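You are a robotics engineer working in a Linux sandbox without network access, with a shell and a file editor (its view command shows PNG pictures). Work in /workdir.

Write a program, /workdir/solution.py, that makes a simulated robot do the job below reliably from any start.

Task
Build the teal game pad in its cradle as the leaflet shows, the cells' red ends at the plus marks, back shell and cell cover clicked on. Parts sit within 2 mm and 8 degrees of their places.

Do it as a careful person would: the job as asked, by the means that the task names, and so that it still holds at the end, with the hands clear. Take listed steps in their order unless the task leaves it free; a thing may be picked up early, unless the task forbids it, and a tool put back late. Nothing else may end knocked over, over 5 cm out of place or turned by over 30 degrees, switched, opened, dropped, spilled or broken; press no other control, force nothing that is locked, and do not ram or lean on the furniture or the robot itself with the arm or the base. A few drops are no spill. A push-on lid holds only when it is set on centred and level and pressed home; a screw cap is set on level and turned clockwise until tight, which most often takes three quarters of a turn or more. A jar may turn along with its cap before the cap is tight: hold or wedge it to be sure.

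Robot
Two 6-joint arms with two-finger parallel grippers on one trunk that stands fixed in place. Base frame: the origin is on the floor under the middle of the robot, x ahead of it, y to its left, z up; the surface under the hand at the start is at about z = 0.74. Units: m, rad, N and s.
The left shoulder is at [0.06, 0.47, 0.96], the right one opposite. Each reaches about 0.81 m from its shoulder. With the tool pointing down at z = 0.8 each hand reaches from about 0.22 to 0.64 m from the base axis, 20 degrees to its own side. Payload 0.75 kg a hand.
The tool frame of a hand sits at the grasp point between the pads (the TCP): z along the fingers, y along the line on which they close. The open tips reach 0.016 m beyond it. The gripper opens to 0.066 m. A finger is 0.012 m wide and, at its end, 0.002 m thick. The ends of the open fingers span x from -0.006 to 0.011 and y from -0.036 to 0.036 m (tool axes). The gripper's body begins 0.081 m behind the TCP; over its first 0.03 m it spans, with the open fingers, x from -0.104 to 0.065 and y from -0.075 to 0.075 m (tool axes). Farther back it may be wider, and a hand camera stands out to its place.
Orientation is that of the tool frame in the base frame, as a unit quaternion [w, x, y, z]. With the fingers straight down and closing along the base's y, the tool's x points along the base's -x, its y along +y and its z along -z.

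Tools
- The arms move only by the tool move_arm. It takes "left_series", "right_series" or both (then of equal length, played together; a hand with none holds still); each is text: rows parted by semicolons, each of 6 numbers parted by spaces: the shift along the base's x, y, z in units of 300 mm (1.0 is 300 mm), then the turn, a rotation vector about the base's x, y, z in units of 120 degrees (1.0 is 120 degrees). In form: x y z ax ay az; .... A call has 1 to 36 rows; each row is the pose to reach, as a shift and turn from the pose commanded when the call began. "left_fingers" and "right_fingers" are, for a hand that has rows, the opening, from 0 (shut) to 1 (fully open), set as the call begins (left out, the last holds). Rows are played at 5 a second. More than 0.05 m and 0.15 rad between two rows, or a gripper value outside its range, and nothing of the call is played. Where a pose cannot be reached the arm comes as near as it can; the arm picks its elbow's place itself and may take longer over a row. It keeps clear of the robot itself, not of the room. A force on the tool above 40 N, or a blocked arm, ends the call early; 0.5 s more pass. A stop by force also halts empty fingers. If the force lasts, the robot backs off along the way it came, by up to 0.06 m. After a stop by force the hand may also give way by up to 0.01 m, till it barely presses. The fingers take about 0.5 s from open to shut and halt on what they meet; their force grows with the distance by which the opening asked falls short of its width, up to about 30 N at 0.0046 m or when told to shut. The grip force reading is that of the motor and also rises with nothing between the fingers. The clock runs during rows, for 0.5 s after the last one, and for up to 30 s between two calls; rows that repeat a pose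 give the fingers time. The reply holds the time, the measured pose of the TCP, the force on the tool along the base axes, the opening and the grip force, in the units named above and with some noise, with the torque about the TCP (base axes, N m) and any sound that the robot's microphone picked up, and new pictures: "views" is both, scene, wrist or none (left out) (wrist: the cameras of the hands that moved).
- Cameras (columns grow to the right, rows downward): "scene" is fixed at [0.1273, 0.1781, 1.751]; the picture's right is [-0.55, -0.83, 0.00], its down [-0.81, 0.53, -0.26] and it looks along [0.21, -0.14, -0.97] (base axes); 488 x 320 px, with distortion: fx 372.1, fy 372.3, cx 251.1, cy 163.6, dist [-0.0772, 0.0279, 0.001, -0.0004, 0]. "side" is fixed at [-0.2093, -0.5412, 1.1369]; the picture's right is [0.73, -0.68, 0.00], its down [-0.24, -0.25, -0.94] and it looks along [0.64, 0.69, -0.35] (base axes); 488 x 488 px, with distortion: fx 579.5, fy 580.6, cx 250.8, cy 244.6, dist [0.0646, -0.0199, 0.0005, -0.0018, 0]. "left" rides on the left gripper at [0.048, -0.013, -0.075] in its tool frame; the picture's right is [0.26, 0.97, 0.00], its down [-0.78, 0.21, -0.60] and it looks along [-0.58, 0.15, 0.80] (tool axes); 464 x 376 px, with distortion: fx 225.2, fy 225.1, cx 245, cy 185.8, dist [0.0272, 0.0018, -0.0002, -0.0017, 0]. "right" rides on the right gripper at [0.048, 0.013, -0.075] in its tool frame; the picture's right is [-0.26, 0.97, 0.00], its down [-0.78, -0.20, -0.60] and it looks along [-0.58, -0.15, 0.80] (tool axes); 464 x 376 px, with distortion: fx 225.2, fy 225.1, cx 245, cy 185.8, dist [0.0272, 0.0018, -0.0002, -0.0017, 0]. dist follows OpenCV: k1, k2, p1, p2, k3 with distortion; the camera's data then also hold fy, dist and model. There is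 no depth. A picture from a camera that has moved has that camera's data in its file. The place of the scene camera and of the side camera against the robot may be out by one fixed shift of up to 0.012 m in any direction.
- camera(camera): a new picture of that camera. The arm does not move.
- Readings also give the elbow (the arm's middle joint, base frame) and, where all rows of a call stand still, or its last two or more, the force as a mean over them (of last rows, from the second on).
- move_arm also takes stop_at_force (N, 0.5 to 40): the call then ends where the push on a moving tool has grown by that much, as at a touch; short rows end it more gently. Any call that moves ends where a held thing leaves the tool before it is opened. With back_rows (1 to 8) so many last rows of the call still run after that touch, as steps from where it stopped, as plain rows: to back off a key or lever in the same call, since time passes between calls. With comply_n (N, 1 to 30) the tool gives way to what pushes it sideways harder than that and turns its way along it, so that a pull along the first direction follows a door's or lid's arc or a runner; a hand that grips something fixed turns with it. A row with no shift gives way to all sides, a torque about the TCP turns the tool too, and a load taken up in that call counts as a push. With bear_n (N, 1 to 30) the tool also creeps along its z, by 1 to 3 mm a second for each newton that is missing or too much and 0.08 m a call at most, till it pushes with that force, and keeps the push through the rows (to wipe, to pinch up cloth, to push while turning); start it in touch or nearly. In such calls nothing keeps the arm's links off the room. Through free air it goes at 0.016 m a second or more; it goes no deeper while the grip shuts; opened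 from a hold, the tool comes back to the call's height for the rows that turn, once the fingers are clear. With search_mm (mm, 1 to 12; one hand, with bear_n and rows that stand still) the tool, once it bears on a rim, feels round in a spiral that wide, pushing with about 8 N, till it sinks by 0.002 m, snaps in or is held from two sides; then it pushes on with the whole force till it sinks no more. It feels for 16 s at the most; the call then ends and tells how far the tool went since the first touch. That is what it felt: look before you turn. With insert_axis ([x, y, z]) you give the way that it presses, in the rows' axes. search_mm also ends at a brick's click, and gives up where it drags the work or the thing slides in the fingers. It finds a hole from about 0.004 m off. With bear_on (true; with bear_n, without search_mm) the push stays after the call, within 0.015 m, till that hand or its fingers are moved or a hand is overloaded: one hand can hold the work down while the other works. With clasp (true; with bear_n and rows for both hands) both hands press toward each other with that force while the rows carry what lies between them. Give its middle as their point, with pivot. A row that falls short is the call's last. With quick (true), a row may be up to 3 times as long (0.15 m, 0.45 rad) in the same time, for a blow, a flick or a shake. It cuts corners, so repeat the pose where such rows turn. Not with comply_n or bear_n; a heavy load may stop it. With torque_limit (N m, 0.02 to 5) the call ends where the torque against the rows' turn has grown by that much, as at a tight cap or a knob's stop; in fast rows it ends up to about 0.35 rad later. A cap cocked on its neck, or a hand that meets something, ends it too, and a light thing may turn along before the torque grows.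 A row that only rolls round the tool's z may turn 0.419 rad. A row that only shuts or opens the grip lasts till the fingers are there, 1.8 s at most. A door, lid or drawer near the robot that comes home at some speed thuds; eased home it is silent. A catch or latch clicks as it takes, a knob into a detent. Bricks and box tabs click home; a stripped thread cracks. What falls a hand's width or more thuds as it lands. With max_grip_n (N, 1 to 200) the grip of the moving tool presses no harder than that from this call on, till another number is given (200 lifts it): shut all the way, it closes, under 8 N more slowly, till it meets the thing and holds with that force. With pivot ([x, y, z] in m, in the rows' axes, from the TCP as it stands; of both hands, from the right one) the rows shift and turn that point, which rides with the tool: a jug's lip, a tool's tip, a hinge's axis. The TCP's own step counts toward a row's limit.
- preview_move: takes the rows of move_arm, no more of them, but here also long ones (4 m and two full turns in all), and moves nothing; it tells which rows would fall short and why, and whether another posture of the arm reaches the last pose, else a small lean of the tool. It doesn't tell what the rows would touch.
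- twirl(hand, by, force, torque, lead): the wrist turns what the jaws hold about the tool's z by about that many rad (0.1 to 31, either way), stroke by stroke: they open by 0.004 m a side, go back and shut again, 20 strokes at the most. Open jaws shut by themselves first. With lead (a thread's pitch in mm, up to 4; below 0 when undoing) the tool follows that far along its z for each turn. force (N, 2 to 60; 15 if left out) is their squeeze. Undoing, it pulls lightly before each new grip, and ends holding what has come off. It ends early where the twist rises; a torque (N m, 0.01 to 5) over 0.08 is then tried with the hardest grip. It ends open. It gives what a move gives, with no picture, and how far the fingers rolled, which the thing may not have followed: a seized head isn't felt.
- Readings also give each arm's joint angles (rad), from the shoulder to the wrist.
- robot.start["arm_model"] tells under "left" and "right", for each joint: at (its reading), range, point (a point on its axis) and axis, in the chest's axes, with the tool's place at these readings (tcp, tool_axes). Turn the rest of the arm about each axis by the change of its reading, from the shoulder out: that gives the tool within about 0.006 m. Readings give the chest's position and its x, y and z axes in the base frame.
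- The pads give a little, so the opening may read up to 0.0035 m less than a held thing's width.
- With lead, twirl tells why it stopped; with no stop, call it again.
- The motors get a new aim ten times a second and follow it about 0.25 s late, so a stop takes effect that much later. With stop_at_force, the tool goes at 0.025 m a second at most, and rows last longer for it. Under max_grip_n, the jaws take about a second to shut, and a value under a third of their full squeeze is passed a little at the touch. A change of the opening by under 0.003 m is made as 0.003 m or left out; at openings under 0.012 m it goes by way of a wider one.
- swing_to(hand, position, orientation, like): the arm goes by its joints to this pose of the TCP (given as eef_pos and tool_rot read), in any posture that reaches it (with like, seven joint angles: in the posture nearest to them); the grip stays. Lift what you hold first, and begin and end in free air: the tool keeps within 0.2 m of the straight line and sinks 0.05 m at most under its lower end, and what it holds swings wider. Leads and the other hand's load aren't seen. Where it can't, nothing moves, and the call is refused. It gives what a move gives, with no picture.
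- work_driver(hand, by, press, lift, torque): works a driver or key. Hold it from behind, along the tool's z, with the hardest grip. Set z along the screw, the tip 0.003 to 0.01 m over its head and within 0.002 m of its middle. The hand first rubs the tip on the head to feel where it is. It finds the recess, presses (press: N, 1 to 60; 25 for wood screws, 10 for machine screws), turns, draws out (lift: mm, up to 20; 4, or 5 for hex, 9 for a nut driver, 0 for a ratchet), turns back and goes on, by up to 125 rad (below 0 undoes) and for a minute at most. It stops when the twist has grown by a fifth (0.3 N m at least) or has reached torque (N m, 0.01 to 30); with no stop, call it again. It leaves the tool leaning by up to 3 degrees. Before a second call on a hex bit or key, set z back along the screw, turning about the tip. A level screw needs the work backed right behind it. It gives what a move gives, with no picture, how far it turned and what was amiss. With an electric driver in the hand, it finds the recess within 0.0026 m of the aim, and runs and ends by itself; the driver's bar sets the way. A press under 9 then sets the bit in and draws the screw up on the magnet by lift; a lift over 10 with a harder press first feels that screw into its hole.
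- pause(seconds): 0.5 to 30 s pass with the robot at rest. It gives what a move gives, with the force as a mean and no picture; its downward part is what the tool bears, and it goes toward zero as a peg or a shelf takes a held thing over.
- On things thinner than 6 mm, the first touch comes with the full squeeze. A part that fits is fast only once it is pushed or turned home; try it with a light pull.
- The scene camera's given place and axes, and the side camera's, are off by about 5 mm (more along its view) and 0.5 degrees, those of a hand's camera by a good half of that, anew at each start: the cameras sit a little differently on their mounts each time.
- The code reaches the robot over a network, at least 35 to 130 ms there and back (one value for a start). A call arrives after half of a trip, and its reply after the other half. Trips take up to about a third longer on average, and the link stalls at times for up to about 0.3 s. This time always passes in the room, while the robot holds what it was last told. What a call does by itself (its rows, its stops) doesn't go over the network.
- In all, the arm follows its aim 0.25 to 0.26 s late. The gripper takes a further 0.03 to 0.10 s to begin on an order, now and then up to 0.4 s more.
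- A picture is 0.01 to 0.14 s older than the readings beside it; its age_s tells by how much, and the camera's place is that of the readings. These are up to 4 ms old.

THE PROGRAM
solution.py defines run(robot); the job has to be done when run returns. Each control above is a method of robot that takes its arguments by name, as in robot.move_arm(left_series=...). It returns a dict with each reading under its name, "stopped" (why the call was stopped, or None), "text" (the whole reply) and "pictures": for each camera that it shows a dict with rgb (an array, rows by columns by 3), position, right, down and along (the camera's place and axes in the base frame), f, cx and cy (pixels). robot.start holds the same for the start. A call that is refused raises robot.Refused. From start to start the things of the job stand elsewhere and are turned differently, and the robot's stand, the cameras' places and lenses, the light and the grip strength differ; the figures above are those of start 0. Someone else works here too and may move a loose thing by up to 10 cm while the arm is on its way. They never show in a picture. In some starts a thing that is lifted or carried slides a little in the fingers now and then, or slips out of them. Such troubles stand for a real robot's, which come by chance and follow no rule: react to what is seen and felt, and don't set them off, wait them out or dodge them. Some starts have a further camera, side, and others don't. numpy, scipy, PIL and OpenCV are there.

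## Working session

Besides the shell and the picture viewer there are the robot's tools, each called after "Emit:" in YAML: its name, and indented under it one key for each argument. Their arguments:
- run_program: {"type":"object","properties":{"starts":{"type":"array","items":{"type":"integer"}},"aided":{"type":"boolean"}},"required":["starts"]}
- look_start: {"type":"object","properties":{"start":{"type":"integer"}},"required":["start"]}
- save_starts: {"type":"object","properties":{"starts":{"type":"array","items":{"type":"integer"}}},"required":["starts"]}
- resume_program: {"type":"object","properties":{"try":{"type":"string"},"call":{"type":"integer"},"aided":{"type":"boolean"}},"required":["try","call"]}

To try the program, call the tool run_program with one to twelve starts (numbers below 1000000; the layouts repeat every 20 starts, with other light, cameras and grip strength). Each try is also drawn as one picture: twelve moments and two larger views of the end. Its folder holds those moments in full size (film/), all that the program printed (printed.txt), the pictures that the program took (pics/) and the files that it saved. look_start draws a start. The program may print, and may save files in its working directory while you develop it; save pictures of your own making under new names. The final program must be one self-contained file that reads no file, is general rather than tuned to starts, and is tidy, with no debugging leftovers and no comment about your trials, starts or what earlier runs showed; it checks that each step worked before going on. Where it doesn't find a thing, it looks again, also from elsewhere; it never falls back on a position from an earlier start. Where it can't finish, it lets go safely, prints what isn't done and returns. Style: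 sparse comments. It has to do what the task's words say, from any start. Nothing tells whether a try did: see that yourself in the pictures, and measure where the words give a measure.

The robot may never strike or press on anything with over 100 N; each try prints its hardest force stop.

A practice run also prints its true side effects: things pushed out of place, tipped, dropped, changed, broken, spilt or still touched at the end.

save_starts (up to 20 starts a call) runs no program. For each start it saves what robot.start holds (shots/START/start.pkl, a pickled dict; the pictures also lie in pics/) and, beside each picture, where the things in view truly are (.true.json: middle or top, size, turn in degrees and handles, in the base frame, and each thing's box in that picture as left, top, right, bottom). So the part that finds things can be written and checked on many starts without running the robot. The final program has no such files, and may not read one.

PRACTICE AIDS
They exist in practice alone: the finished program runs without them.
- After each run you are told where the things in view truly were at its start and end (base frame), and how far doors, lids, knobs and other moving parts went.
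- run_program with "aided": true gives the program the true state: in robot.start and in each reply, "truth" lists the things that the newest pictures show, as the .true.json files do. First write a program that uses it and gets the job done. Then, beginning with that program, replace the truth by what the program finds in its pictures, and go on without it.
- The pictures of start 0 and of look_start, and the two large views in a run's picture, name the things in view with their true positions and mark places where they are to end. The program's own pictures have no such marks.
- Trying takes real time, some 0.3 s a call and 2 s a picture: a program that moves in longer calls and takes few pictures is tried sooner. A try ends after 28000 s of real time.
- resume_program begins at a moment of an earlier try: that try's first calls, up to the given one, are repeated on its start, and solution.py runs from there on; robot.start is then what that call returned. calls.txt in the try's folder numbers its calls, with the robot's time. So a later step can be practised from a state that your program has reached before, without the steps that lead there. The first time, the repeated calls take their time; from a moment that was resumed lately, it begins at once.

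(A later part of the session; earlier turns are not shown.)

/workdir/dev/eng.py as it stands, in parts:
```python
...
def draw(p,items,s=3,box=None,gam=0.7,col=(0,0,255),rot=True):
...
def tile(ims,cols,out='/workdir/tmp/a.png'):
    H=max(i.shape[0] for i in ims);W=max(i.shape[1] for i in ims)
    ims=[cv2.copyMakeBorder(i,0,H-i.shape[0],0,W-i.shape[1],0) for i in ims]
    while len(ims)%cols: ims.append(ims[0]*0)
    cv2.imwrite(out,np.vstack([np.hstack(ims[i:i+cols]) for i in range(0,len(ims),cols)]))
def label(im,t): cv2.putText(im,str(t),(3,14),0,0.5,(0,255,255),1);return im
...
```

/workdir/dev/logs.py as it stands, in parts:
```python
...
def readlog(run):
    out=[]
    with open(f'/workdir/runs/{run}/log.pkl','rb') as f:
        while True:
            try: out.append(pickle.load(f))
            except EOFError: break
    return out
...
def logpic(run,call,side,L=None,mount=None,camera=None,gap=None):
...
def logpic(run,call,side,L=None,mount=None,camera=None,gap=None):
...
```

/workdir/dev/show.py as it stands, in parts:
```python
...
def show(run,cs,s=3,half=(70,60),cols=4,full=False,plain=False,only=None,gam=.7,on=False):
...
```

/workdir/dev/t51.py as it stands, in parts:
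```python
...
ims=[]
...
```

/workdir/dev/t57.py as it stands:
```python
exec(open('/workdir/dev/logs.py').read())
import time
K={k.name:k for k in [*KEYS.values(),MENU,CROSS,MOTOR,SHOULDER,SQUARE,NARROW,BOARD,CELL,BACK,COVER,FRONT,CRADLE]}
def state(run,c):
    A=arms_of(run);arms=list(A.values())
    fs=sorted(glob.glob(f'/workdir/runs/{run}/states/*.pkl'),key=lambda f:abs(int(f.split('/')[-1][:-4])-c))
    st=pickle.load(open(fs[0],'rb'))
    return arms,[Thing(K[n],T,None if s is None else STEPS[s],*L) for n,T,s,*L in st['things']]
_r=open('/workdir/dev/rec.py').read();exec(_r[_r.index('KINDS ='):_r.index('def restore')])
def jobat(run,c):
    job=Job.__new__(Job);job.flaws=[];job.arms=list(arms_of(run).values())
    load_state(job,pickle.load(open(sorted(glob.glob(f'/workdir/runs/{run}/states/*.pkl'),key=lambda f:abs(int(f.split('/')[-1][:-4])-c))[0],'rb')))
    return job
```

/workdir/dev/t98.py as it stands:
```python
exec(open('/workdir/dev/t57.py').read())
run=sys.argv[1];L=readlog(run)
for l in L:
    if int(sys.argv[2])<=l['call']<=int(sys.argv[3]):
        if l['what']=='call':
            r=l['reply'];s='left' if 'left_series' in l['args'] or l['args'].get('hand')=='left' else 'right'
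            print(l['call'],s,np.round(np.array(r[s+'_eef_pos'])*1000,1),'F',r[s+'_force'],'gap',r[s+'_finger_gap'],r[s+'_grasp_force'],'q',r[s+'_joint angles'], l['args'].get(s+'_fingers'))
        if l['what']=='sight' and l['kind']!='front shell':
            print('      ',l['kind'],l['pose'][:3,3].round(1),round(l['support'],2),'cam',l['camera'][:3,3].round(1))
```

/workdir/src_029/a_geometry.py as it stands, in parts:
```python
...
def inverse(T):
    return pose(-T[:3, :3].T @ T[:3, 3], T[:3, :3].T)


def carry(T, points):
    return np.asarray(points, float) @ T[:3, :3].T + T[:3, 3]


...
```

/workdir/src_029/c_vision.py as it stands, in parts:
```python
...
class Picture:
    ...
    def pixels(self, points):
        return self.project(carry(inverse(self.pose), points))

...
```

Emit:
run_program:
  starts: [76,77,78,79,80,614]

```text
start 76: the program ran to its end; ended at 1789 s after 631 calls; force stops 0; side effects: none; picture: runs/030_start76/film.png
truly, at the start (base frame, m): orange round key middle [0.324, -0.252, 0.747], turned 95.0 degrees; purple round key middle [0.386, 0.051, 0.747], turned -15.0 degrees; white round key middle [0.464, -0.152, 0.747], turned -49.0 degrees; pink round key middle [0.422, -0.11, 0.747], turned 128.0 degrees; cross key middle [0.377, -0.251, 0.749], turned -92.0 degrees; menu key middle [0.539, -0.239, 0.747], turned 145.0 degrees; menu key middle [0.341, -0.093, 0.747], turned 30.0 degrees; shoulder key middle [0.476, -0.091, 0.747], turned -104.0 degrees; rumble motor middle [0.46, -0.193, 0.752], turned 70.0 degrees; shoulder key middle [0.577, -0.113, 0.747], turned -129.0 degrees; rumble motor middle [0.616, -0.174, 0.752], turned -99.0 degrees; square contact pad middle [0.471, 0.32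, 0.756], turned -84.0 degrees; square contact pad middle [0.478, 0.254, 0.756], turned -84.0 degrees; narrow contact pad middle [0.483, 0.202, 0.756], turned 6.0 degrees; circuit board middle [0.638, 0.253, 0.75], turned -20.0 degrees; pad cell middle [0.328, 0.073, 0.747], turned -58.0 degrees
truly, at the end (base frame, m): orange round key middle [0.49, 0.088, 0.756], turned -132.0 degrees; purple round key middle [0.476, 0.073, 0.756], turned -121.0 degrees; white round key middle [0.461, 0.087, 0.756], turned -6.0 degrees; pink round key middle [0.476, 0.102, 0.756], turned 66.0 degrees; cross key middle [0.475, 0.001, 0.758], turned 180.0 degrees; menu key middle [0.465, 0.032, 0.757], turned 90.0 degrees; menu key middle [0.465, 0.056, 0.757], turned 90.0 degrees; shoulder key middle [0.507, 0.09, 0.764], turned -90.0 degrees; rumble motor middle [0.475, 0.119, 0.767], turned 159.0 degrees; shoulder key middle [0.507, -0.002, 0.764], turned -90.0 degrees; rumble motor middle [0.475, -0.03, 0.767], turned -25.0 degrees; square contact pad middle [0.476, 0.001, 0.766], turned 90.0 degrees; square contact pad middle [0.475, 0.088, 0.766], turned 90.0 degrees; narrow contact pad middle [0.465, 0.044, 0.766], turned 90.0 degrees; circuit board middle [0.475, 0.044, 0.774], turned -90.0 degrees; pad cell middle [0.481, 0.044, 0.779], turned -91.0 degrees
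menu key: the menu key slid in the fingers
The game pad is built.
real 2193 cpu 196 sim 1788.0 MB 684

start 77: the program ran to its end; ended at 1708 s after 624 calls; force stops 0; side effects: none; picture: runs/030_start77/film.png
truly, at the start (base frame, m): orange round key middle [0.477, -0.181, 0.747], turned -41.0 degrees; purple round key middle [0.531, -0.16, 0.747], turned 50.0 degrees; white round key middle [0.573, -0.078, 0.747], turned 99.0 degrees; pink round key middle [0.433, -0.233, 0.747], turned 25.0 degrees; cross key middle [0.43, -0.065, 0.749], turned -18.0 degrees; menu key middle [0.49, -0.097, 0.747], turned -141.0 degrees; menu key middle [0.441, -0.12, 0.747], turned 71.0 degrees; shoulder key middle [0.288, 0.067, 0.747], turned -51.0 degrees; rumble motor middle [0.272, -0.04, 0.752], turned -58.0 degrees; shoulder key middle [0.344, 0.009, 0.747], turned -32.0 degrees; rumble motor middle [0.32, -0.208, 0.752], turned -36.0 degrees; square contact pad middle [0.425, 0.357, 0.756], turned -84.0 degrees; square contact pad middle [0.432, 0.292, 0.756], turned -84.0 degrees; narrow contact pad middle [0.437, 0.24, 0.756], turned 6.0 degrees; circuit board middle [0.32, 0.215, 0.755], turned -54.0 degrees; pad cell middle [0.275, 0.165, 0.747], turned -127.0 degrees
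truly, at the end (base frame, m): orange round key middle [0.44, 0.138, 0.756], turned -54.0 degrees; purple round key middle [0.425, 0.123, 0.756], turned 171.0 degrees; pink round key middle [0.425, 0.152, 0.756], turned -8.0 degrees; cross key middle [0.425, 0.052, 0.758], turned 90.0 degrees; menu key middle [0.415, 0.083, 0.757], turned -90.0 degrees; menu key middle [0.415, 0.107, 0.757], turned 90.0 degrees; shoulder key middle [0.457, 0.141, 0.764], turned -90.0 degrees; rumble motor middle [0.425, 0.169, 0.767], turned -74.0 degrees; shoulder key middle [0.457, 0.049, 0.764], turned -90.0 degrees; rumble motor middle [0.425, 0.02, 0.767], turned 144.0 degrees; square contact pad middle [0.425, 0.052, 0.766], turned 0.0 degrees; square contact pad middle [0.425, 0.138, 0.766], turned -1.0 degrees; narrow contact pad middle [0.415, 0.095, 0.766], turned 90.0 degrees; circuit board middle [0.425, 0.095, 0.774], turned -90.0 degrees; pad cell middle [0.413, 0.095, 0.778], turned -90.0 degrees; pad cell middle [0.431, 0.095, 0.779], turned -90.0 degrees
The game pad is built.
real 2230 cpu 178 sim 1706.7 MB 529

start 78: the program ran to its end; ended at 1781 s after 637 calls; force stops 0; side effects: none; picture: runs/030_start78/film.png
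truly, at the start (base frame, m): orange round key middle [0.324, -0.183, 0.747], turned 65.0 degrees; purple round key middle [0.326, 0.091, 0.747], turned 42.0 degrees; white round key middle [0.477, -0.271, 0.747], turned 88.0 degrees; pink round key middle [0.554, -0.216, 0.747], turned 44.0 degrees; cross key middle [0.37, -0.108, 0.749], turned -173.0 degrees; menu key middle [0.514, -0.325, 0.747], turned -162.0 degrees; menu key middle [0.637, -0.29, 0.747], turned -15.0 degrees; shoulder key middle [0.416, -0.412, 0.747], turned -34.0 degrees; rumble motor middle [0.401, -0.053, 0.752], turned -42.0 degrees; shoulder key middle [0.481, -0.14, 0.747], turned 171.0 degrees; rumble motor middle [0.407, -0.212, 0.752], turned -86.0 degrees; square contact pad middle [0.502, 0.255, 0.756], turned -92.0 degrees; square contact pad middle [0.5, 0.189, 0.756], turned -92.0 degrees; narrow contact pad middle [0.497, 0.137, 0.756], turned -2.0 degrees; circuit board middle [0.411, 0.182, 0.746], turned -90.0 degrees; pad cell middle [0.362, 0.133, 0.747], turned 91.0 degrees
truly, at the end (base frame, m): orange round key middle [0.49, 0.037, 0.756], turned 171.0 degrees; purple round key middle [0.476, 0.023, 0.756], turned -88.0 degrees; white round key middle [0.461, 0.038, 0.756], turned -91.0 degrees; pink round key middle [0.476, 0.052, 0.756], turned -121.0 degrees; cross key middle [0.476, -0.049, 0.758], turned 0.0 degrees; menu key middle [0.466, 0.006, 0.757], turned 89.0 degrees; menu key middle [0.466, -0.018, 0.757], turned 91.0 degrees; shoulder key middle [0.507, -0.052, 0.764], turned -90.0 degrees; rumble motor middle [0.476, 0.069, 0.767], turned -101.0 degrees; shoulder key middle [0.507, 0.04, 0.764], turned -90.0 degrees; rumble motor middle [0.476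, -0.08, 0.767], turned 80.0 degrees; square contact pad middle [0.476, 0.037, 0.766], turned -1.0 degrees; square contact pad middle [0.476, -0.048, 0.766], turned 1.0 degrees; narrow contact pad middle [0.466, -0.005, 0.766], turned -90.0 degrees; circuit board middle [0.476, -0.006, 0.774], turned -90.0 degrees; pad cell middle [0.481, -0.006, 0.779], turned -91.0 degrees
The game pad is built.
real 2197 cpu 171 sim 1779.4 MB 680

start 79: the program ran to its end; ended at 1983 s after 693 calls; force stops 0; side effects: none; picture: runs/030_start79/film.png
truly, at the start (base frame, m): orange round key middle [0.321, -0.185, 0.747], turned -70.0 degrees; purple round key middle [0.488, -0.266, 0.747], turned 164.0 degrees; white round key middle [0.409, -0.249, 0.747], turned 14.0 degrees; pink round key middle [0.409, -0.204, 0.747], turned -134.0 degrees; cross key middle [0.496, -0.425, 0.749], turned 163.0 degrees; menu key middle [0.392, -0.172, 0.747], turned -3.0 degrees; menu key middle [0.283, -0.149, 0.747], turned 103.0 degrees; shoulder key middle [0.644, -0.235, 0.747], turned -130.0 degrees; rumble motor middle [0.509, -0.215, 0.752], turned -151.0 degrees; shoulder key middle [0.404, -0.357, 0.747], turned -103.0 degrees; rumble motor middle [0.554, -0.245, 0.752], turned 9.0 degrees; square contact pad middle [0.513, 0.209, 0.756], turned -95.0 degrees; square contact pad middle [0.508, 0.143, 0.756], turned -95.0 degrees; narrow contact pad middle [0.504, 0.091, 0.756], turned -5.0 degrees; circuit board middle [0.366, 0.018, 0.757], turned 99.0 degrees; pad cell middle [0.371, -0.017, 0.747], turned -113.0 degrees
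truly, at the end (base frame, m): orange round key middle [0.489, -0.011, 0.756], turned 155.0 degrees; purple round key middle [0.475, -0.026, 0.756], turned 104.0 degrees; white round key middle [0.461, -0.012, 0.756], turned 178.0 degrees; pink round key middle [0.475, 0.003, 0.756], turned -170.0 degrees; cross key middle [0.475, -0.098, 0.758], turned 90.0 degrees; menu key middle [0.465, -0.042, 0.757], turned -89.0 degrees; menu key middle [0.465, -0.067, 0.757], turned -89.0 degrees; shoulder key middle [0.507, -0.101, 0.764], turned -90.0 degrees; rumble motor middle [0.475, 0.02, 0.767], turned 180.0 degrees; shoulder key middle [0.507, -0.008, 0.764], turned -90.0 degrees; rumble motor middle [0.475, -0.129, 0.767], turned 25.0 degrees; square contact pad middle [0.475, -0.098, 0.766], turned 1.0 degrees; square contact pad middle [0.475, -0.012, 0.766], turned -90.0 degrees; narrow contact pad middle [0.465, -0.055, 0.766], turned -89.0 degrees; circuit board middle [0.475, -0.054, 0.774], turned -90.0 degrees; pad cell middle [0.48, -0.054, 0.779], turned -89.0 degrees
orange key: the orange key is not where it was
shoulder key: the shoulder key slid in the fingers
square pad: the right arm stopped: stopped in row 20 (right hand): the held thing left the tool; the commanded pose is now the measured one
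The game pad is built.
real 2561 cpu 194 sim 1981.5 MB 577

start 80: the program ran to its end; ended at 1657 s after 590 calls; force stops 0; side effects: none; picture: runs/030_start80/film.png
truly, at the start (base frame, m): orange round key middle [0.489, -0.009, 0.747], turned 137.0 degrees; purple round key middle [0.346, 0.012, 0.747], turned 150.0 degrees; white round key middle [0.447, -0.035, 0.747], turned -100.0 degrees; pink round key middle [0.491, -0.061, 0.747], turned -125.0 degrees; cross key middle [0.313, -0.258, 0.749], turned 76.0 degrees; menu key middle [0.338, 0.091, 0.747], turned -18.0 degrees; menu key middle [0.542, -0.053, 0.747], turned -11.0 degrees; shoulder key middle [0.393, -0.107, 0.747], turned 131.0 degrees; rumble motor middle [0.295, -0.094, 0.752], turned -158.0 degrees; shoulder key middle [0.339, 0.188, 0.747], turned -168.0 degrees; rumble motor middle [0.347, -0.036, 0.752], turned -134.0 degrees; square contact pad middle [0.469, 0.408, 0.756], turned -102.0 degrees; square contact pad middle [0.456, 0.343, 0.756], turned -102.0 degrees; narrow contact pad middle [0.446, 0.293, 0.756], turned -12.0 degrees; circuit board middle [0.55, 0.371, 0.759], turned -96.0 degrees; pad cell middle [0.341, 0.246, 0.747], turned -160.0 degrees
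truly, at the end (base frame, m): orange round key middle [0.44, 0.187, 0.756], turned -132.0 degrees; purple round key middle [0.425, 0.173, 0.756], turned -135.0 degrees; white round key middle [0.41, 0.188, 0.756], turned 109.0 degrees; pink round key middle [0.425, 0.202, 0.756], turned -109.0 degrees; cross key middle [0.425, 0.101, 0.758], turned 90.0 degrees; menu key middle [0.415, 0.156, 0.757], turned 90.0 degrees; menu key middle [0.415, 0.132, 0.757], turned -90.0 degrees; shoulder key middle [0.456, 0.098, 0.764], turned -90.0 degrees; rumble motor middle [0.425, 0.07, 0.767], turned 126.0 degrees; shoulder key middle [0.457, 0.19, 0.764], turned -90.0 degrees; rumble motor middle [0.425, 0.219, 0.767], turned 0.0 degrees; square contact pad middle [0.425, 0.101, 0.766], turned 90.0 degrees; square contact pad middle [0.425, 0.187, 0.766], turned 179.0 degrees; narrow contact pad middle [0.415, 0.144, 0.766], turned -90.0 degrees; circuit board middle [0.425, 0.144, 0.774], turned -90.0 degrees; pad cell middle [0.413, 0.145, 0.778], turned -90.0 degrees
orange key: the orange key is not where it was
The game pad is built.
real 1984 cpu 174 sim 1655.4 MB 801

start 614: the program ran to its end; ended at 1741 s after 571 calls; force stops 0; side effects: none; picture: runs/030_start614/film.png
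truly, at the start (base frame, m): orange round key middle [0.492, -0.125, 0.747], turned -23.0 degrees; purple round key middle [0.339, -0.126, 0.747], turned 25.0 degrees; white round key middle [0.424, -0.211, 0.747], turned -45.0 degrees; pink round key middle [0.408, -0.295, 0.747], turned -7.0 degrees; cross key middle [0.604, -0.277, 0.749], turned -133.0 degrees; menu key middle [0.347, 0.085, 0.747], turned 119.0 degrees; menu key middle [0.536, -0.121, 0.747], turned -68.0 degrees; shoulder key middle [0.606, -0.121, 0.747], turned -6.0 degrees; rumble motor middle [0.406, 0.015, 0.752], turned 179.0 degrees; shoulder key middle [0.465, -0.215, 0.747], turned 58.0 degrees; rumble motor middle [0.664, -0.126, 0.752], turned 65.0 degrees; square contact pad middle [0.559, 0.323, 0.756], turned -94.0 degrees; square contact pad middle [0.554, 0.257, 0.756], turned -94.0 degrees; narrow contact pad middle [0.551, 0.205, 0.756], turned -4.0 degrees; circuit board middle [0.645, 0.252, 0.758], turned 47.0 degrees; pad cell middle [0.423, 0.086, 0.747], turned 40.0 degrees
truly, at the end (base frame, m): orange round key middle [0.541, 0.09, 0.76], turned -40.0 degrees; purple round key middle [0.527, 0.065, 0.762], turned 7.0 degrees; white round key middle [0.511, 0.088, 0.756], turned 103.0 degrees; pink round key middle [0.525, 0.103, 0.756], turned 69.0 degrees; cross key middle [0.525, 0.002, 0.758], turned 0.0 degrees; menu key middle [0.516, 0.057, 0.757], turned -89.0 degrees; menu key middle [0.516, 0.033, 0.757], turned -90.0 degrees; shoulder key middle [0.557, 0.0, 0.764], turned -90.0 degrees; rumble motor middle [0.526, 0.12, 0.767], turned 104.0 degrees; shoulder key middle [0.557, 0.092, 0.764], turned -90.0 degrees; rumble motor middle [0.525, -0.029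, 0.768], turned 92.0 degrees; square contact pad middle [0.559, 0.323, 0.756], turned -94.0 degrees; square contact pad middle [0.554, 0.257, 0.756], turned -94.0 degrees; narrow contact pad middle [0.551, 0.205, 0.756], turned -4.0 degrees; circuit board middle [0.443, 0.274, 0.746], turned 151.0 degrees; pad cell middle [0.423, 0.086, 0.747], turned 40.0 degrees
square pad: the purple key does not sit right
purple key: the purple key is not where it was
purple key: no purple key is to be seen
purple key: no purple key is to be seen
purple key: no purple key is to be seen
purple key: no purple key is to be seen
Not done: purple key, square pad, square pad, narrow pad, board, cell, cell, back shell, cover
real 1661 cpu 172 sim 1739.2 MB 693
```

```bash
cd /workdir && cp -r src src_030 && cat tr.sh && grep -n "STEP\|SETBACK\|CHECK\|REVIEW\|PRESS\|seek" runs/030_start614/trace.txt | cut -c1-220
```

```text
#!/bin/bash
# tr.sh RUN [from] [to] [pattern]
awk -v a=${2:-0} -v b=${3:-99999} '{n=substr($1,2)+0; if(n>=a&&n<=b)print}' /workdir/runs/$1/trace.txt | grep -E "${4:-STEP|LAND|WIGGLE|PUSH|turn|CHECK|SETBACK|seek|gap|PRESS|push|heard|stopped}" | sed -E 's/ +/ /g; s/\[ /[/g; s/ \]/]/g' | cut -c1-${W:-150}
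40:[52] STEP pink key right 7.86 relay lean 6.07 6.0 [ 408.91 -299.35  747.  ] width 10.9 True at [0.22 0.   9.91]
48:[64] STEP pink key left 4.36 seat lean 12.0 12.0 [363.89  25.61 747.25] width 10.9 True at [-0.25  0.   10.83]
81:[87]  CHECK pink key 0.77 [-0.04 -0.34  0.84  2.09 -0.39 -0.  ] [0.78, 0.84, 0.81]
82:[87] STEP orange key right 7.55 relay lean 6.01 6.0 [ 494.88 -130.33  747.4 ] width 10.9 True at [0.22 0.   9.91]
90:[101] STEP orange key left 4.03 seat lean 12.0 12.16 [364.53  24.35 747.25] width 10.9 True at [-0.25  0.   10.83]
118:[119]  CHECK orange key 0.78 [ 0.37 -0.19  0.65  2.61 -1.11  0.01] [0.76, 0.78, 0.79]
119:[119] STEP purple key left 8.25 seat lean 24.03 23.98 [ 341.39 -130.05  747.73] width 10.9 True at [-0.12  0.   11.73]
157:[145]  CHECK purple key 0.61 [ 0.51 -0.54  1.18  2.79 -0.16 -0.01] [0.54, 0.46, 0.7]
160:[147]  CHECK purple key 0.66 [ 0.4  -0.17  0.22  1.39 -0.58 -0.02] [0.51, 0.47, 0.69, 0.66, 0.74]
161:[147] STEP white key right 6.22 relay lean 6.0 6.0 [ 425.35 -215.64  747.13] width 10.9 True at [0.22 0.   9.91]
169:[160] STEP white key left 2.73 seat lean 6.0 6.11 [364.87  27.19 747.25] width 10.9 True at [-0.22  0.    9.91]
197:[178]  CHECK white key 0.74 [-0.03  0.11  0.76  2.21 -0.96 -0.01] [0.67, 0.76, 0.86]
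198:[178] STEP menu key left 5.95 seat lean 18.05 18.06 [352.52  80.77 746.98] width 7.35 True at [-0.37  0.   10.06]
239:[204]  CHECK menu key 0.54 [-0.67 -1.22  0.16 -8.31  2.95  0.32] [0.92, 0.83, 0.82]
242:[208]  CHECK menu key 0.58 [-0.65 -0.92  0.11 -6.54  2.14 -0.1 ] [0.91, 0.78, 0.8, 0.85, 0.75]
244:[212]  PRESS menu key left 12.78 1.27
250:[218]  CHECK menu key 0.58 [-0.53 -0.34  0.41  0.45  0.49  0.3 ] [0.75, 0.85, 0.83]
251:[218] STEP menu key right 14.54 relay lean 5.83 6.0 [ 539.3  -127.4   746.66] width 11.3 True at [ 0.    0.13 10.01]
259:[231] STEP menu key left 9.97 seat lean 24.0 23.97 [362.81  24.02 746.75] width 7.35 True at [-0.12  0.   10.93]
290:[251]  CHECK menu key 0.61 [ 0.27  0.61  0.44  2.62  0.77 -1.06] [0.79, 0.52, 0.81]
292:[255] STEP cross key right 5.72 seat lean 30.0 30.11 [ 605.58 -283.42  748.65] width 25.6 True at [-0.14 -0.54 12.03]
325:[278]  CHECK cross key 0.64 [ 0.24  0.35 -0.45  0.83 -0.39  0.01] [0.64, 0.75, 0.75]
326:[278] STEP motor left 0.94 seat lean 11.96 11.98 [410.44  10.44 751.  ] width 13.6 True at [-0.83  0.   12.09]
358:[302]  CHECK motor 0.66 [-0.83 -0.56 -1.14 -2.16  2.63 -0.03] [0.84, 0.73, 0.65]
361:[304]  CHECK motor 0.68 [-0.66 -0.46 -0.85 -2.33  2.59 -0.05] [0.84, 0.76, 0.66, 0.64, 0.7]
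362:[304] STEP motor right 5.68 seat lean 36.16 35.72 [ 668.07 -133.2   751.26] width 13.6 True at [-2.35  0.   12.76]
394:[327]  CHECK motor 0.54 [-0.2  -1.07  0.54 -4.73  3.66 -0.13] [0.93, 0.88, 0.69]
397:[330]  CHECK motor 0.68 [-0.11 -0.32  1.52 -1.88  3.55 -0.09] [0.86, 0.87, 0.71, 0.71, 0.75]
399:[335]  PRESS motor right 18.8 1.92
411:[347]  CHECK motor 0.63 [ 0.02 -1.6   0.83  8.46 -4.25  0.29] [0.58, 0.79, 0.76]
414:[350]  CHECK motor 0.68 [-0.06 -1.33  0.9  10.14 -3.94  0.21] [0.59, 0.81, 0.76, 0.69, 0.74]
416:[355]  PRESS motor right 20.38 1.51
428:[367]  CHECK motor 0.67 [ 1.99 -1.48 -0.35  3.21 -5.24 -0.04] [0.64, 0.75, 0.68]
431:[370]  CHECK motor 0.69 [ 0.86 -0.54  1.3   6.48  2.48 -0.01] [0.7, 0.79, 0.55, 0.78, 0.76]
432:[370] STEP shoulder key right 9.77 relay lean 5.47 6.0 [ 467.24 -220.59  745.66] width 31.7 True at [0.   3.67 7.52]
440:[384] STEP shoulder key left 6.52 seat lean 12.0 16.16 [369.6   29.23 747.1 ] width 31.7 True at [ 0.    3.37 10.66]
483:[407]  CHECK shoulder key 0.6 [ 0.43  0.02 -0.85 -4.75  0.46  0.25] [0.58, 0.69, 0.8]
484:[407] STEP shoulder key right 16.1 seat lean 30.74 31.71 [ 609.37 -127.44  745.79] width 31.7 True at [0.   6.2  9.79]
532:[437]  CHECK shoulder key 0.65 [-0.19  0.32 -0.58  0.24 -0.03  0.16] [0.69, 0.77, 0.72]
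533:[437] REVIEW
542:[447]  CHECK cross key 0.67 [ 0.21  0.02 -0.43  0.44 -0.33 -0.  ] [0.74, 0.75, 0.71, 0.65, 0.76]
543:[447]  CHECK orange key 0.4 [-1.76  0.72  2.15 -7.84 -3.87  0.01] [0.42, 0.44, 0.37, 0.46, 0.46]
547:[450]  CHECK orange key 0.37 [-0.13 -0.92  0.43  0.96  6.62  0.09] [0.31, 0.49, 0.41]
550:[452]  CHECK orange key 0.38 [-0.1  -0.44  2.39  0.07  5.33  0.05] [0.31, 0.49, 0.38, 0.43, 0.32]
552:[456]  PRESS orange key left 12.78 1.27
558:[462]  CHECK orange key 0.39 [ 0.29 -0.98 -0.13  1.14  3.67  0.02] [0.43, 0.43, 0.36]
561:[464]  CHECK orange key 0.42 [ 0.56 -0.79 -0.99  1.83  2.64  0.05] [0.41, 0.43, 0.38, 0.44, 0.35]
562:[464]  CHECK white key 0.79 [ 0.34 -0.19  0.48  1.35  0.06  0.01] [0.75, 0.81, 0.86, 0.88, 0.73]
563:[464]  CHECK shoulder key 0.71 [-0.4   0.67 -1.35 -4.19 -0.   -0.02] [0.69, 0.72, 0.78, 0.88, 0.86]
564:[464]  CHECK menu key 0.64 [ 0.48  0.09 -0.05  0.43 -2.02  0.62] [0.84, 0.87, 0.84, 0.71, 0.84]
565:[464]  CHECK shoulder key 0.71 [ 0.07  0.19  0.37 -0.39  0.33  0.15] [0.86, 0.81, 0.8, 0.8, 0.79]
566:[464]  CHECK purple key 0.26 [-0.6  -0.36 -7.05  5.29  6.13  0.01] [0.23, 0.69, 0.52, 0.74, 0.61]
570:[467]  CHECK purple key 0.37 [ 5.36  1.61 -0.16 -0.64 -1.95 -0.02] [0.47, 0.43, 0.36]
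573:[469]  CHECK purple key 0.36 [ 5.28  1.73 -1.1  -1.44 -2.03 -0.01] [0.48, 0.42, 0.35, 0.35, 0.34]
574:[469] SETBACK the purple key does not sit right
575:[469] STEP purple key left 10.12 seat lean 22.14 24.27 [533.31  63.27 756.37] width 10.9 True at [ 0.12  0.   11.73]
577:[470] SETBACK the purple key is not where it was
578:[473] seek purple key 60
579:[481] seek purple key 170
580:[498] seek purple key 999
581:[498] STEP board left -93.62 relay lean 20.99 18.0 [653.31 244.42 758.79] width 56.2 True at [0.   2.13 6.34]
594:[516] SETBACK no purple key is to be seen
595:[533] seek purple key 999 0.19@[532.  67. 755.] up0.42
596:[533] SETBACK no purple key is to be seen
597:[551] seek purple key 999
598:[551] SETBACK no purple key is to be seen
599:[569] seek purple key 999
600:[569] SETBACK no purple key is to be seen
```

```bash
cd /workdir && cat dev/show.py | head -40; W=190 ./tr.sh 030_start614 370 437 '.' | grep -v "base\|held"
```

```text
exec(open('/workdir/dev/logs.py').read())
K={k.name:k for k in [*KEYS.values(),MENU,CROSS,MOTOR,SHOULDER,SQUARE,NARROW,BOARD,CELL,BACK,COVER,FRONT]}
def show(run,cs,s=3,half=(70,60),cols=4,full=False,plain=False,only=None,gam=.7,on=False):
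    L=readlog(run);ims=[]
    for c in cs:
        S=[l for l in L if l['what']=='sight' and l['call']==c]
        call=[l for l in L if l['what']=='call' and l['call']==c][0]
        if not call['reply'].get('pictures'): continue
        side=S[0]['side'] if S else next(iter(call['reply']['pictures']))
        mount=([l['mount'] for l in L if l['what']=='sight' and l['side']==side]+[dummy_arm(side).mount])[0]
        p=logpic(run,c,side,L,mount,S[0]['camera'] if S else None)
        if only: S=[l for l in S if only in l['kind']]
        items=[(K[l['kind']].shape,inverse(p.pose)@l['pose']) for l in S]
        tip=p.project(carry(inverse(mount),TIP))-(0,15)
        if on and S: tip=p.pixels(carry(S[0]['pose'],K[S[0]['kind']].shape.middle))
        f=np.vstack([np.linspace(a,b,8) for a,b in zip(finger_section(16.5),np.roll(finger_section(16.5),2,0))])
        items.append(p.project(carry(inverse(mount),on_fingers(f,p.gap).reshape(-1,3))))
        box=None if full else np.r_[tip-half,tip+half]
        ims.append(label(draw(p,[] if plain else items,s,box,gam),f'{c} '+' '.join(f"{l['kind'][:4]}:{l['support']:.2f}" for l in S)))
    tile(ims,cols)
if __name__=='__main__':
    a=sys.argv;o=eval('dict('+(a[3] if len(a)>3 else '')+')');show(a[1],eval(a[2]),**o)
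[370] CHECK motor 0.69 [0.86 -0.54 1.3 6.48 2.48 -0.01] [0.7, 0.79, 0.55, 0.78, 0.76]
[370] STEP shoulder key right 9.77 relay lean 5.47 6.0 [467.24 -220.59 745.66] width 31.7 True at [0. 3.67 7.52]
[372] see 0.56 185 [-0.83 -0.27 -0.08 0.2 0.36 -0.19]
[373] see 0.5 184 [-0.38 -0.05 -0.05 -0.04 -0.18 -0.75]
[374] see 0.54 188 [0.5 0.38 0.07 0.02 0.21 0.14]
[375] see 0.57 186 [-0.18 -0.3 0.01 0.08 0.12 0.04]
[376] gap 30.7 31.7 33.2 miss [-0.8 -0.17 -0.11 -0.24 0.24 -0.01]
[384] STEP shoulder key left 6.52 seat lean 12.0 16.16 [369.6 29.23 747.1] width 31.7 True at [0. 3.37 10.66]
[386] see 0.61 157 [0.05 0.41 0.11 0.12 -0.43 -0.18]
[387] see 0.59 165 [-0.08 0. -0.1 -0.04 0.02 -0.31]
[388] see 0.58 170 [-0.05 0.49 -0.1 0.07 0.02 -0.08]
[389] see 0.54 182 [0.35 -0.53 0.03 -0.14 0. 0.29]
[390] gap 30.7 31.7 33.2 miss [0.08 0.28 -0.34 -0.08 -0.04 -0.07]
[392] RUN shoulder key [0.83 -5.01 29.62 0.36 2.4 0.85] [4.31 -5.96 0.23]
[393] RUN shoulder key [-3.23 2.36 25.88 -0.45 0.37 0.65] [-7.16 9.8 -1.26]
[394] RUN shoulder key [-1.63 1.26 18.24 -0.3 0.25 1.17] [-6.66 9.29 -1.35]
[395] RUN shoulder key [-1.81 0.35 11.57 -0.04 0.35 1.24] [2.76 -2.63 1.82]
[396] SLIDE shoulder key [-1.82 -0.1 7.81 0.47 0.16 1.15] [5.38 -7.77 1.34]
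[397] SLIDE shoulder key [-2.08 -0.43 8.55 0.66 0.39 0.84] [4.03 -4.96 0.43]
[398] SLIDE shoulder key [-0.76 -0.39 7. 1. 0.52 1.31] [4.52 -5.36 1.63]
[399] SLIDE shoulder key [-0.4 -0.68 6.78 1.06 0.84 0.87] [4.13 -4.56 0.33]
[400] SLIDE shoulder key [-0.86 -0.37 3.39 3.09 0.17 1.] [4.43 -4.96 1.43]
[401] SLIDE shoulder key [-0.84 -0.37 3.32 3.29 0.42 1.17] [5.67 -8.07 4.05]
[402] SLIDE shoulder key [-0.88 -0.25 2.8 3.74 0.22 0.92] [1.72 -4.5 5.32]
[407] CHECK shoulder key 0.6 [0.43 0.02 -0.85 -4.75 0.46 0.25] [0.58, 0.69, 0.8]
[407] STEP shoulder key right 16.1 seat lean 30.74 31.71 [609.37 -127.44 745.79] width 31.7 True at [0. 6.2 9.79]
[409] see 0.56 182 [-0.35 0.51 -0.05 0.15 0.01 -0.27]
[410] see 0.57 148 [-0.06 -0.34 -0.1 -0.17 0.03 -0.06]
[411] see 0.59 148 [0.17 -0.01 0.12 -0.02 -0.02 0.08]
[412] see 0.58 148 [-0.28 -0.26 -0.02 -0.01 0. 0.09]
[412] miss [-0.9 0.69 1.17 -0. 0. -0.]
[413] see 0.72 148 [-0.06 -0.88 -0.1 0.19 -0.03 -0.01]
[414] see 0.71 148 [0.03 0.2 -0.03 -0.01 0.02 -0.02]
[415] see 0.69 156 [-0.22 -0.19 0.03 0.03 -0.03 0.24]
[416] see 0.7 148 [0.19 -0.08 -0.13 -0.01 0.06 -0.27]
[417] gap 30.7 31.7 33.8 miss [-1.17 -0.65 0.67 0.18 0.02 0.55]
[421] RUN shoulder key [-3.65 -0.93 39.37 -0.37 -0.2 -1.3] [-0.82 1.6 1.9]
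[422] RUN shoulder key [0.86 -0.87 19.51 -0.29 -0.15 -1.19] [-3.72 2.37 0.59]
[423] RUN shoulder key [-0.33 0.29 18.16 0.11 0.16 -1.33] [8.76 -7.22 1.51]
[424] RUN shoulder key [-2.45 0.24 14.72 -0.18 0.05 -1.1] [9.77 -7.61 1.62]
[425] SLIDE shoulder key [-3.86 2.06 9.66 0.03 -0.5 -1.25] [9.58 -8.61 1.22]
[426] SLIDE shoulder key [-2.66 -0.03 8.52 -0.48 -0.16 -1.29] [-2.04 4.18 0.99]
[427] SLIDE shoulder key [-3.03 -0.09 8.4 -0.43 -0.08 -1.33] [6.44 -4.04 1.51]
[428] SLIDE shoulder key [0.59 -0.13 8.17 -1.14 0.45 -1.1] [4.12 -2.86 1.31]
[429] SLIDE shoulder key [0.33 -0.02 5.68 -2.67 -0.46 -0.85] [6.34 -4.34 1.91]
[430] SLIDE shoulder key [-0.2 0.06 3.53 -2.74 -0.5 -1.31] [2.21 -0.98 1.4]
[431] SLIDE shoulder key [-0.29 -0.06 1.2 -2.5 -0.52 -1.05] [-2.72 2.08 4.3]
[437] CHECK shoulder key 0.65 [-0.19 0.32 -0.58 0.24 -0.03 0.16] [0.69, 0.77, 0.72]
[437] REVIEW
```

```bash
cd /workdir && python dev/show.py 030_start614 "[178,251,278,302,327,347,367,407,437]" "s=3,cols=3,half=(58,55),gam=.7"
```

```text
(no output)
```

View /workdir/tmp/a.png

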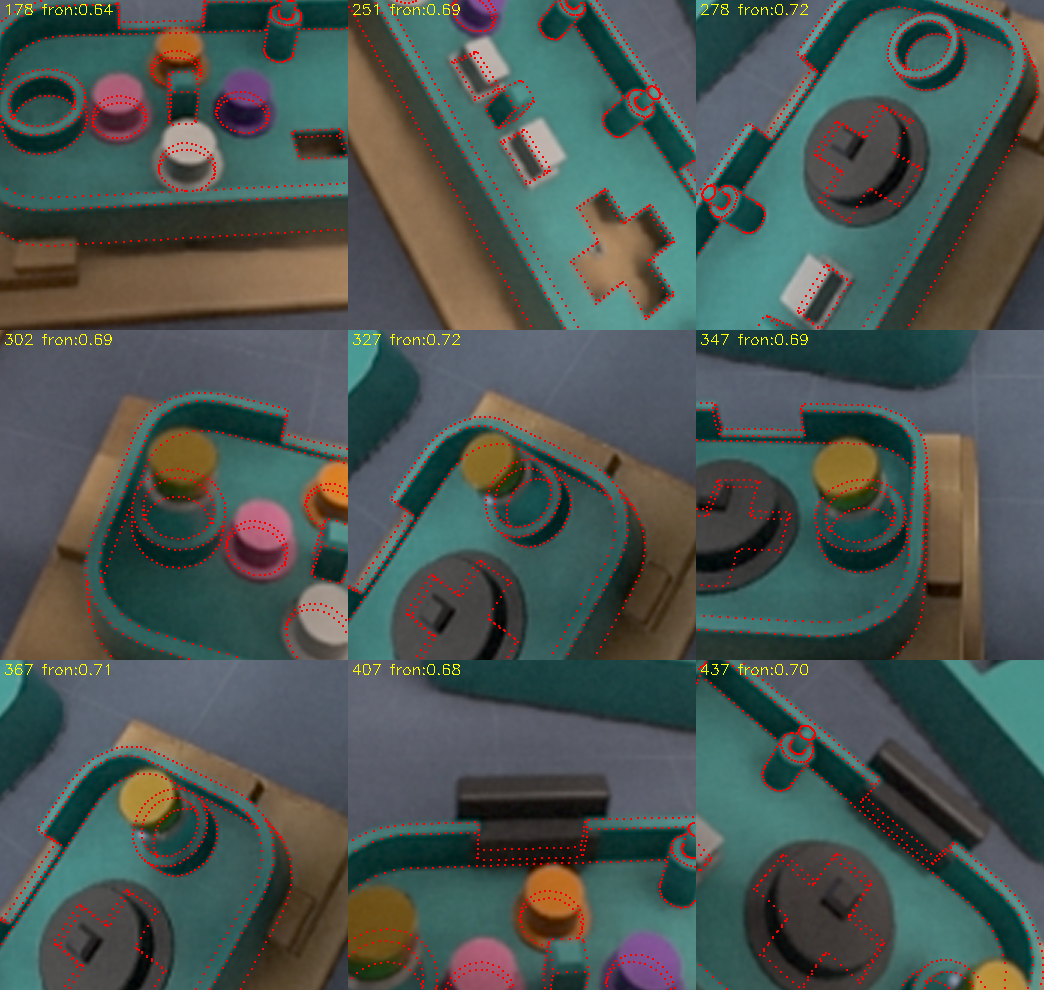

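```bash
cd /workdir && python dev/show.py 030_start614 "[407,421,422,424,425,428,429,430,431,434,436,437]" "s=1.3,cols=3,half=(150,110),gam=.7,plain=True"; python dev/t98.py 030_start614 418 440 | cut -c1-200
```

```text
418 right [ 604.3 -124.6  776.4] F [3.6, 1.9, -3.2] gap 0.0307 33.0 q [0.433, 1.148, 0.0, 0.689, 0.51, 1.073, 1.894] None
       shoulder key [ 608.7 -128.6  754.3] 0.74 cam [ 622.7 -129.9  863.5]
419 right [582.1 -68.6 832.5] F [-5.1, -3.8, -1.5] gap 0.0307 33.1 q [0.637, 1.049, 0.0, 0.653, 0.073, 1.077, -0.014] None
420 right [549.4   2.2 821.3] F [-0.2, 0.3, 1.3] gap 0.0307 32.8 q [0.853, 1.084, 0.0, 0.681, -0.374, 0.922, -2.091] None
421 right [548.9   2.5 820.5] F [1.6, 0.8, 1.9] gap 0.0307 33.2 q [0.853, 1.086, 0.0, 0.681, -0.375, 0.92, -2.089] None
       shoulder key [559.6  -3.  796. ] 0.66 cam [560.3 -35.7 901. ]
422 right [549.6  -2.4 800.2] F [2.4, 3.7, 0.6] gap 0.0307 33.0 q [0.846, 1.094, 0.0, 0.731, -0.386, 0.862, -2.073] None
       shoulder key [560.3  -8.2 775.6] 0.66 cam [561.3 -40.8 880.8]
423 right [550.1  -0.8 799.1] F [-7.3, -8.7, 1.5] gap 0.0307 32.8 q [0.846, 1.108, 0.0, 0.703, -0.372, 0.876, -2.079] None
       shoulder key [560.7  -6.4 775. ] 0.65 cam [562.2 -39.6 880. ]
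424 right [550.2   1.4 796.1] F [-7.7, -9.7, 1.6] gap 0.0307 33.1 q [0.848, 1.126, 0.0, 0.681, -0.372, 0.883, -2.086] None
       shoulder key [560.8  -4.4 771.6] 0.66 cam [562.5 -37.2 876.8]
425 right [551.8   3.  791.2] F [-8.7, -9.5, 1.2] gap 0.0307 33.2 q [0.848, 1.143, 0.0, 0.665, -0.377, 0.878, -2.08] None
       shoulder key [562.4  -3.2 766.6] 0.6 cam [563.4 -36.3 871.7]
426 right [550.1   1.4 790. ] F [4.2, 2.0, 1.0] gap 0.0307 33.2 q [0.848, 1.143, 0.0, 0.661, -0.37, 0.892, -2.086] None
       shoulder key [560.5  -4.4 765.6] 0.6 cam [562.5 -36.5 871. ]
427 right [550.2   1.6 790. ] F [-4.1, -6.4, 1.5] gap 0.0307 33.0 q [0.848, 1.147, 0.0, 0.654, -0.365, 0.897, -2.091] None
       shoulder key [560.5  -4.  765.4] 0.6 cam [562.9 -36.3 870.7]
428 right [550.5  -1.8 789.8] F [-2.9, -4.1, 1.3] gap 0.0307 33.2 q [0.845, 1.148, 0.0, 0.646, -0.358, 0.918, -2.105] None
       shoulder key [560.5  -7.9 765.2] 0.57 cam [563.9 -38.8 870.9]
429 right [550.3  -0.8 787.3] F [-4.4, -6.3, 1.9] gap 0.0307 33.3 q [0.853, 1.173, 0.0, 0.607, -0.384, 0.948, -2.103] None
       shoulder key [561.   -7.5 762.7] 0.56 cam [563.2 -35.4 869.2]
430 right [551.4   1.  785.4] F [-1.0, -2.2, 1.4] gap 0.0307 33.1 q [0.853, 1.203, 0.0, 0.555, -0.38, 0.974, -2.105] None
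       shoulder key [561.6  -6.3 760.6] 0.57 cam [564.1 -34.  867.2]
431 right [551.5   0.8 783. ] F [2.1, 2.7, 4.3] gap 0.0307 33.3 q [0.852, 1.203, 0.0, 0.562, -0.374, 0.965, -2.108] None
       shoulder key [561.7  -5.9 758.2] 0.56 cam [564.6 -34.1 864.7]
432 right [551.5   1.1 784.8] F [1.9, 1.8, -0.2] gap 0.0307 32.9 q [0.853, 1.203, 0.0, 0.557, -0.375, 0.972, -2.112] None
433 right [551.6   1.3 784.9] F [-2.7, -3.3, 0.8] gap 0.0387 0.1 q [0.853, 1.203, 0.0, 0.555, -0.375, 0.97, -2.11] 0.5863636363636364
434 right [551.7   1.1 812.7] F [-1.3, -1.3, -3.6] gap 0.0387 0.1 q [0.853, 1.162, 0.0, 0.543, -0.363, 1.023, -2.129] None
435 right [547.5 -16.3 825.5] F [9.7, 9.5, -2.1] gap 0.0659 0.0 q [0.738, 0.991, 0.0, 0.819, 0.047, 0.859, -2.85] 1.0
436 right [ 271.1 -325.6  964.8] F [4.1, 3.4, 0.6] gap 0.0659 0.1 q [0.616, -0.288, 0.0, 2.199, -0.021, 1.225, 0.583] None
437 left [512.3  23.4 824.4] F [-6.5, 7.3, 1.9] gap 0.0659 0.2 q [0.784, 0.89, 0.0, 1.007, -0.021, 0.829, 1.143] 1.0
438 left [539.  106.1 819.8] F [-9.9, 6.5, 0.5] gap 0.0659 0.1 q [0.55, 0.984, 0.0, 0.813, 0.326, 1.236, 2.564] 1.0
439 left [497.6  90.3 820.3] F [6.9, -7.0, -1.8] gap 0.0659 0.1 q [0.801, 0.833, 0.0, 1.103, -0.293, 1.044, 0.983] 1.0
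440 left [516.6  83.  823.4] F [-4.2, 4.3, 0.9] gap 0.0659 0.0 q [0.75, 0.953, 0.0, 0.838, -0.152, 1.222, 2.238] 1.0
```

View /workdir/tmp/a.png

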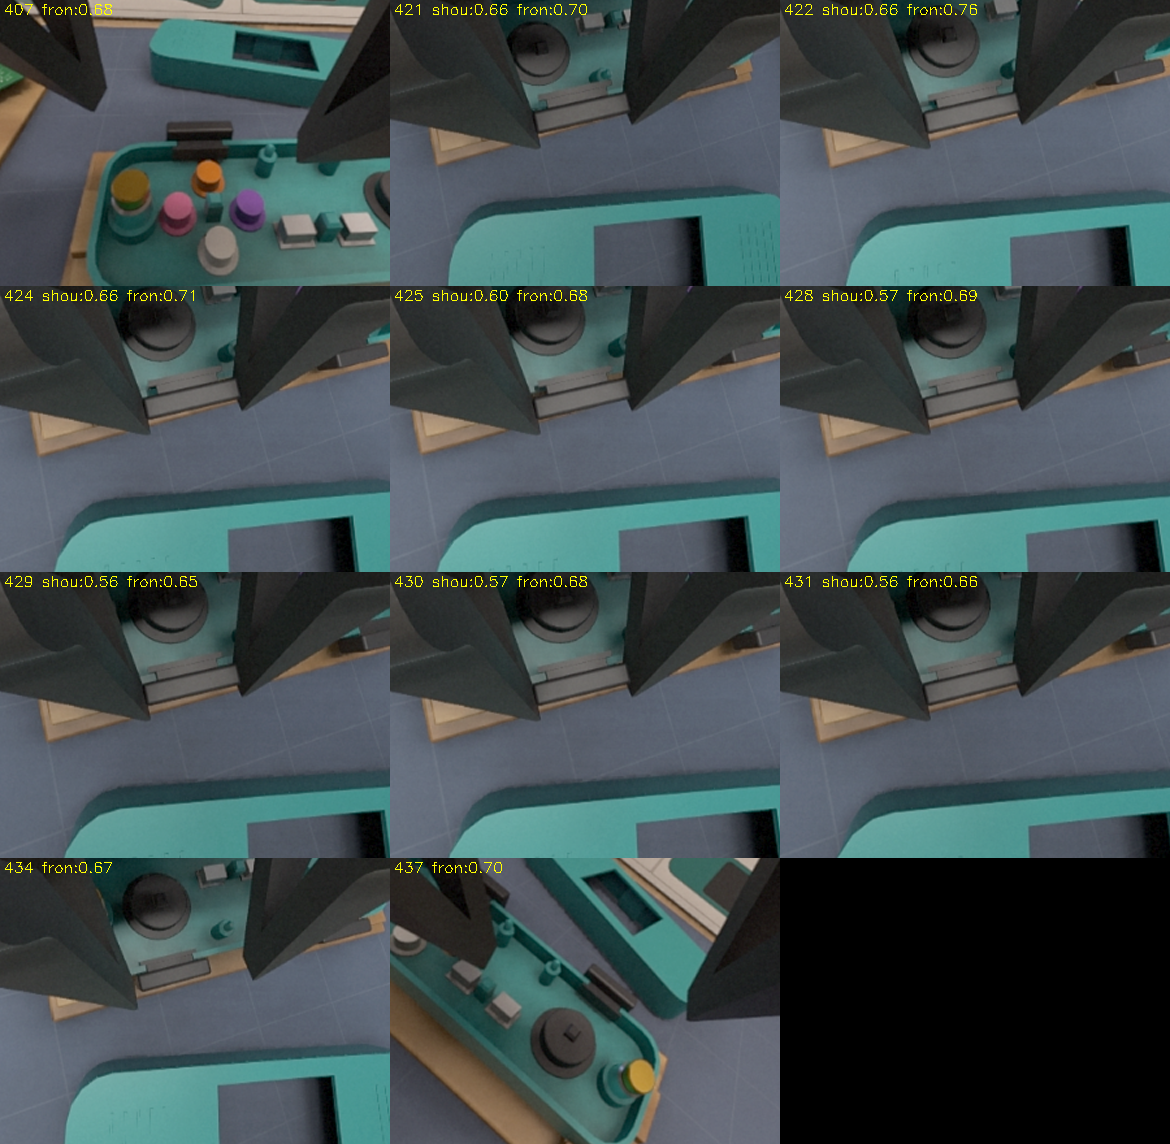

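```bash
cd /workdir && cat > dev/zoomat.py <<'E'
exec(open('/workdir/dev/show.py').read().split("if __name__")[0])
def zoomat(run,cs,local,half=(45,40),s=3,cols=5,gam=.7,shapes=()):
    L=readlog(run);ims=[]
    for c in cs:
        S=[l for l in L if l['what']=='sight' and l['call']==c and l['kind']=='front shell']
        if not S: continue
        l=S[-1];p=logpic(run,c,l['side'],L,l['mount'],l['camera'])
        at=p.pixels(carry(l['pose'],np.array(local,float)))
        ims.append(label(draw(p,[(k.shape,inverse(p.pose)@l['pose']@T) for k,T in shapes],s,np.r_[at-half,at+half],gam),str(c)))
    tile(ims,cols)
if __name__=='__main__':
    a=sys.argv;zoomat(a[1],eval(a[2]),eval(a[3]),**eval('dict('+(a[4] if len(a)>4 else '')+')'))
E
python dev/zoomat.py 030_start614 "[405,406,407,421,422,423,424,425,426,428,430,431,434,435,437,438,439,440,441,442]" "(-36,5,5)" "half=(50,42),s=2.6"
```

```text
(no output)
```

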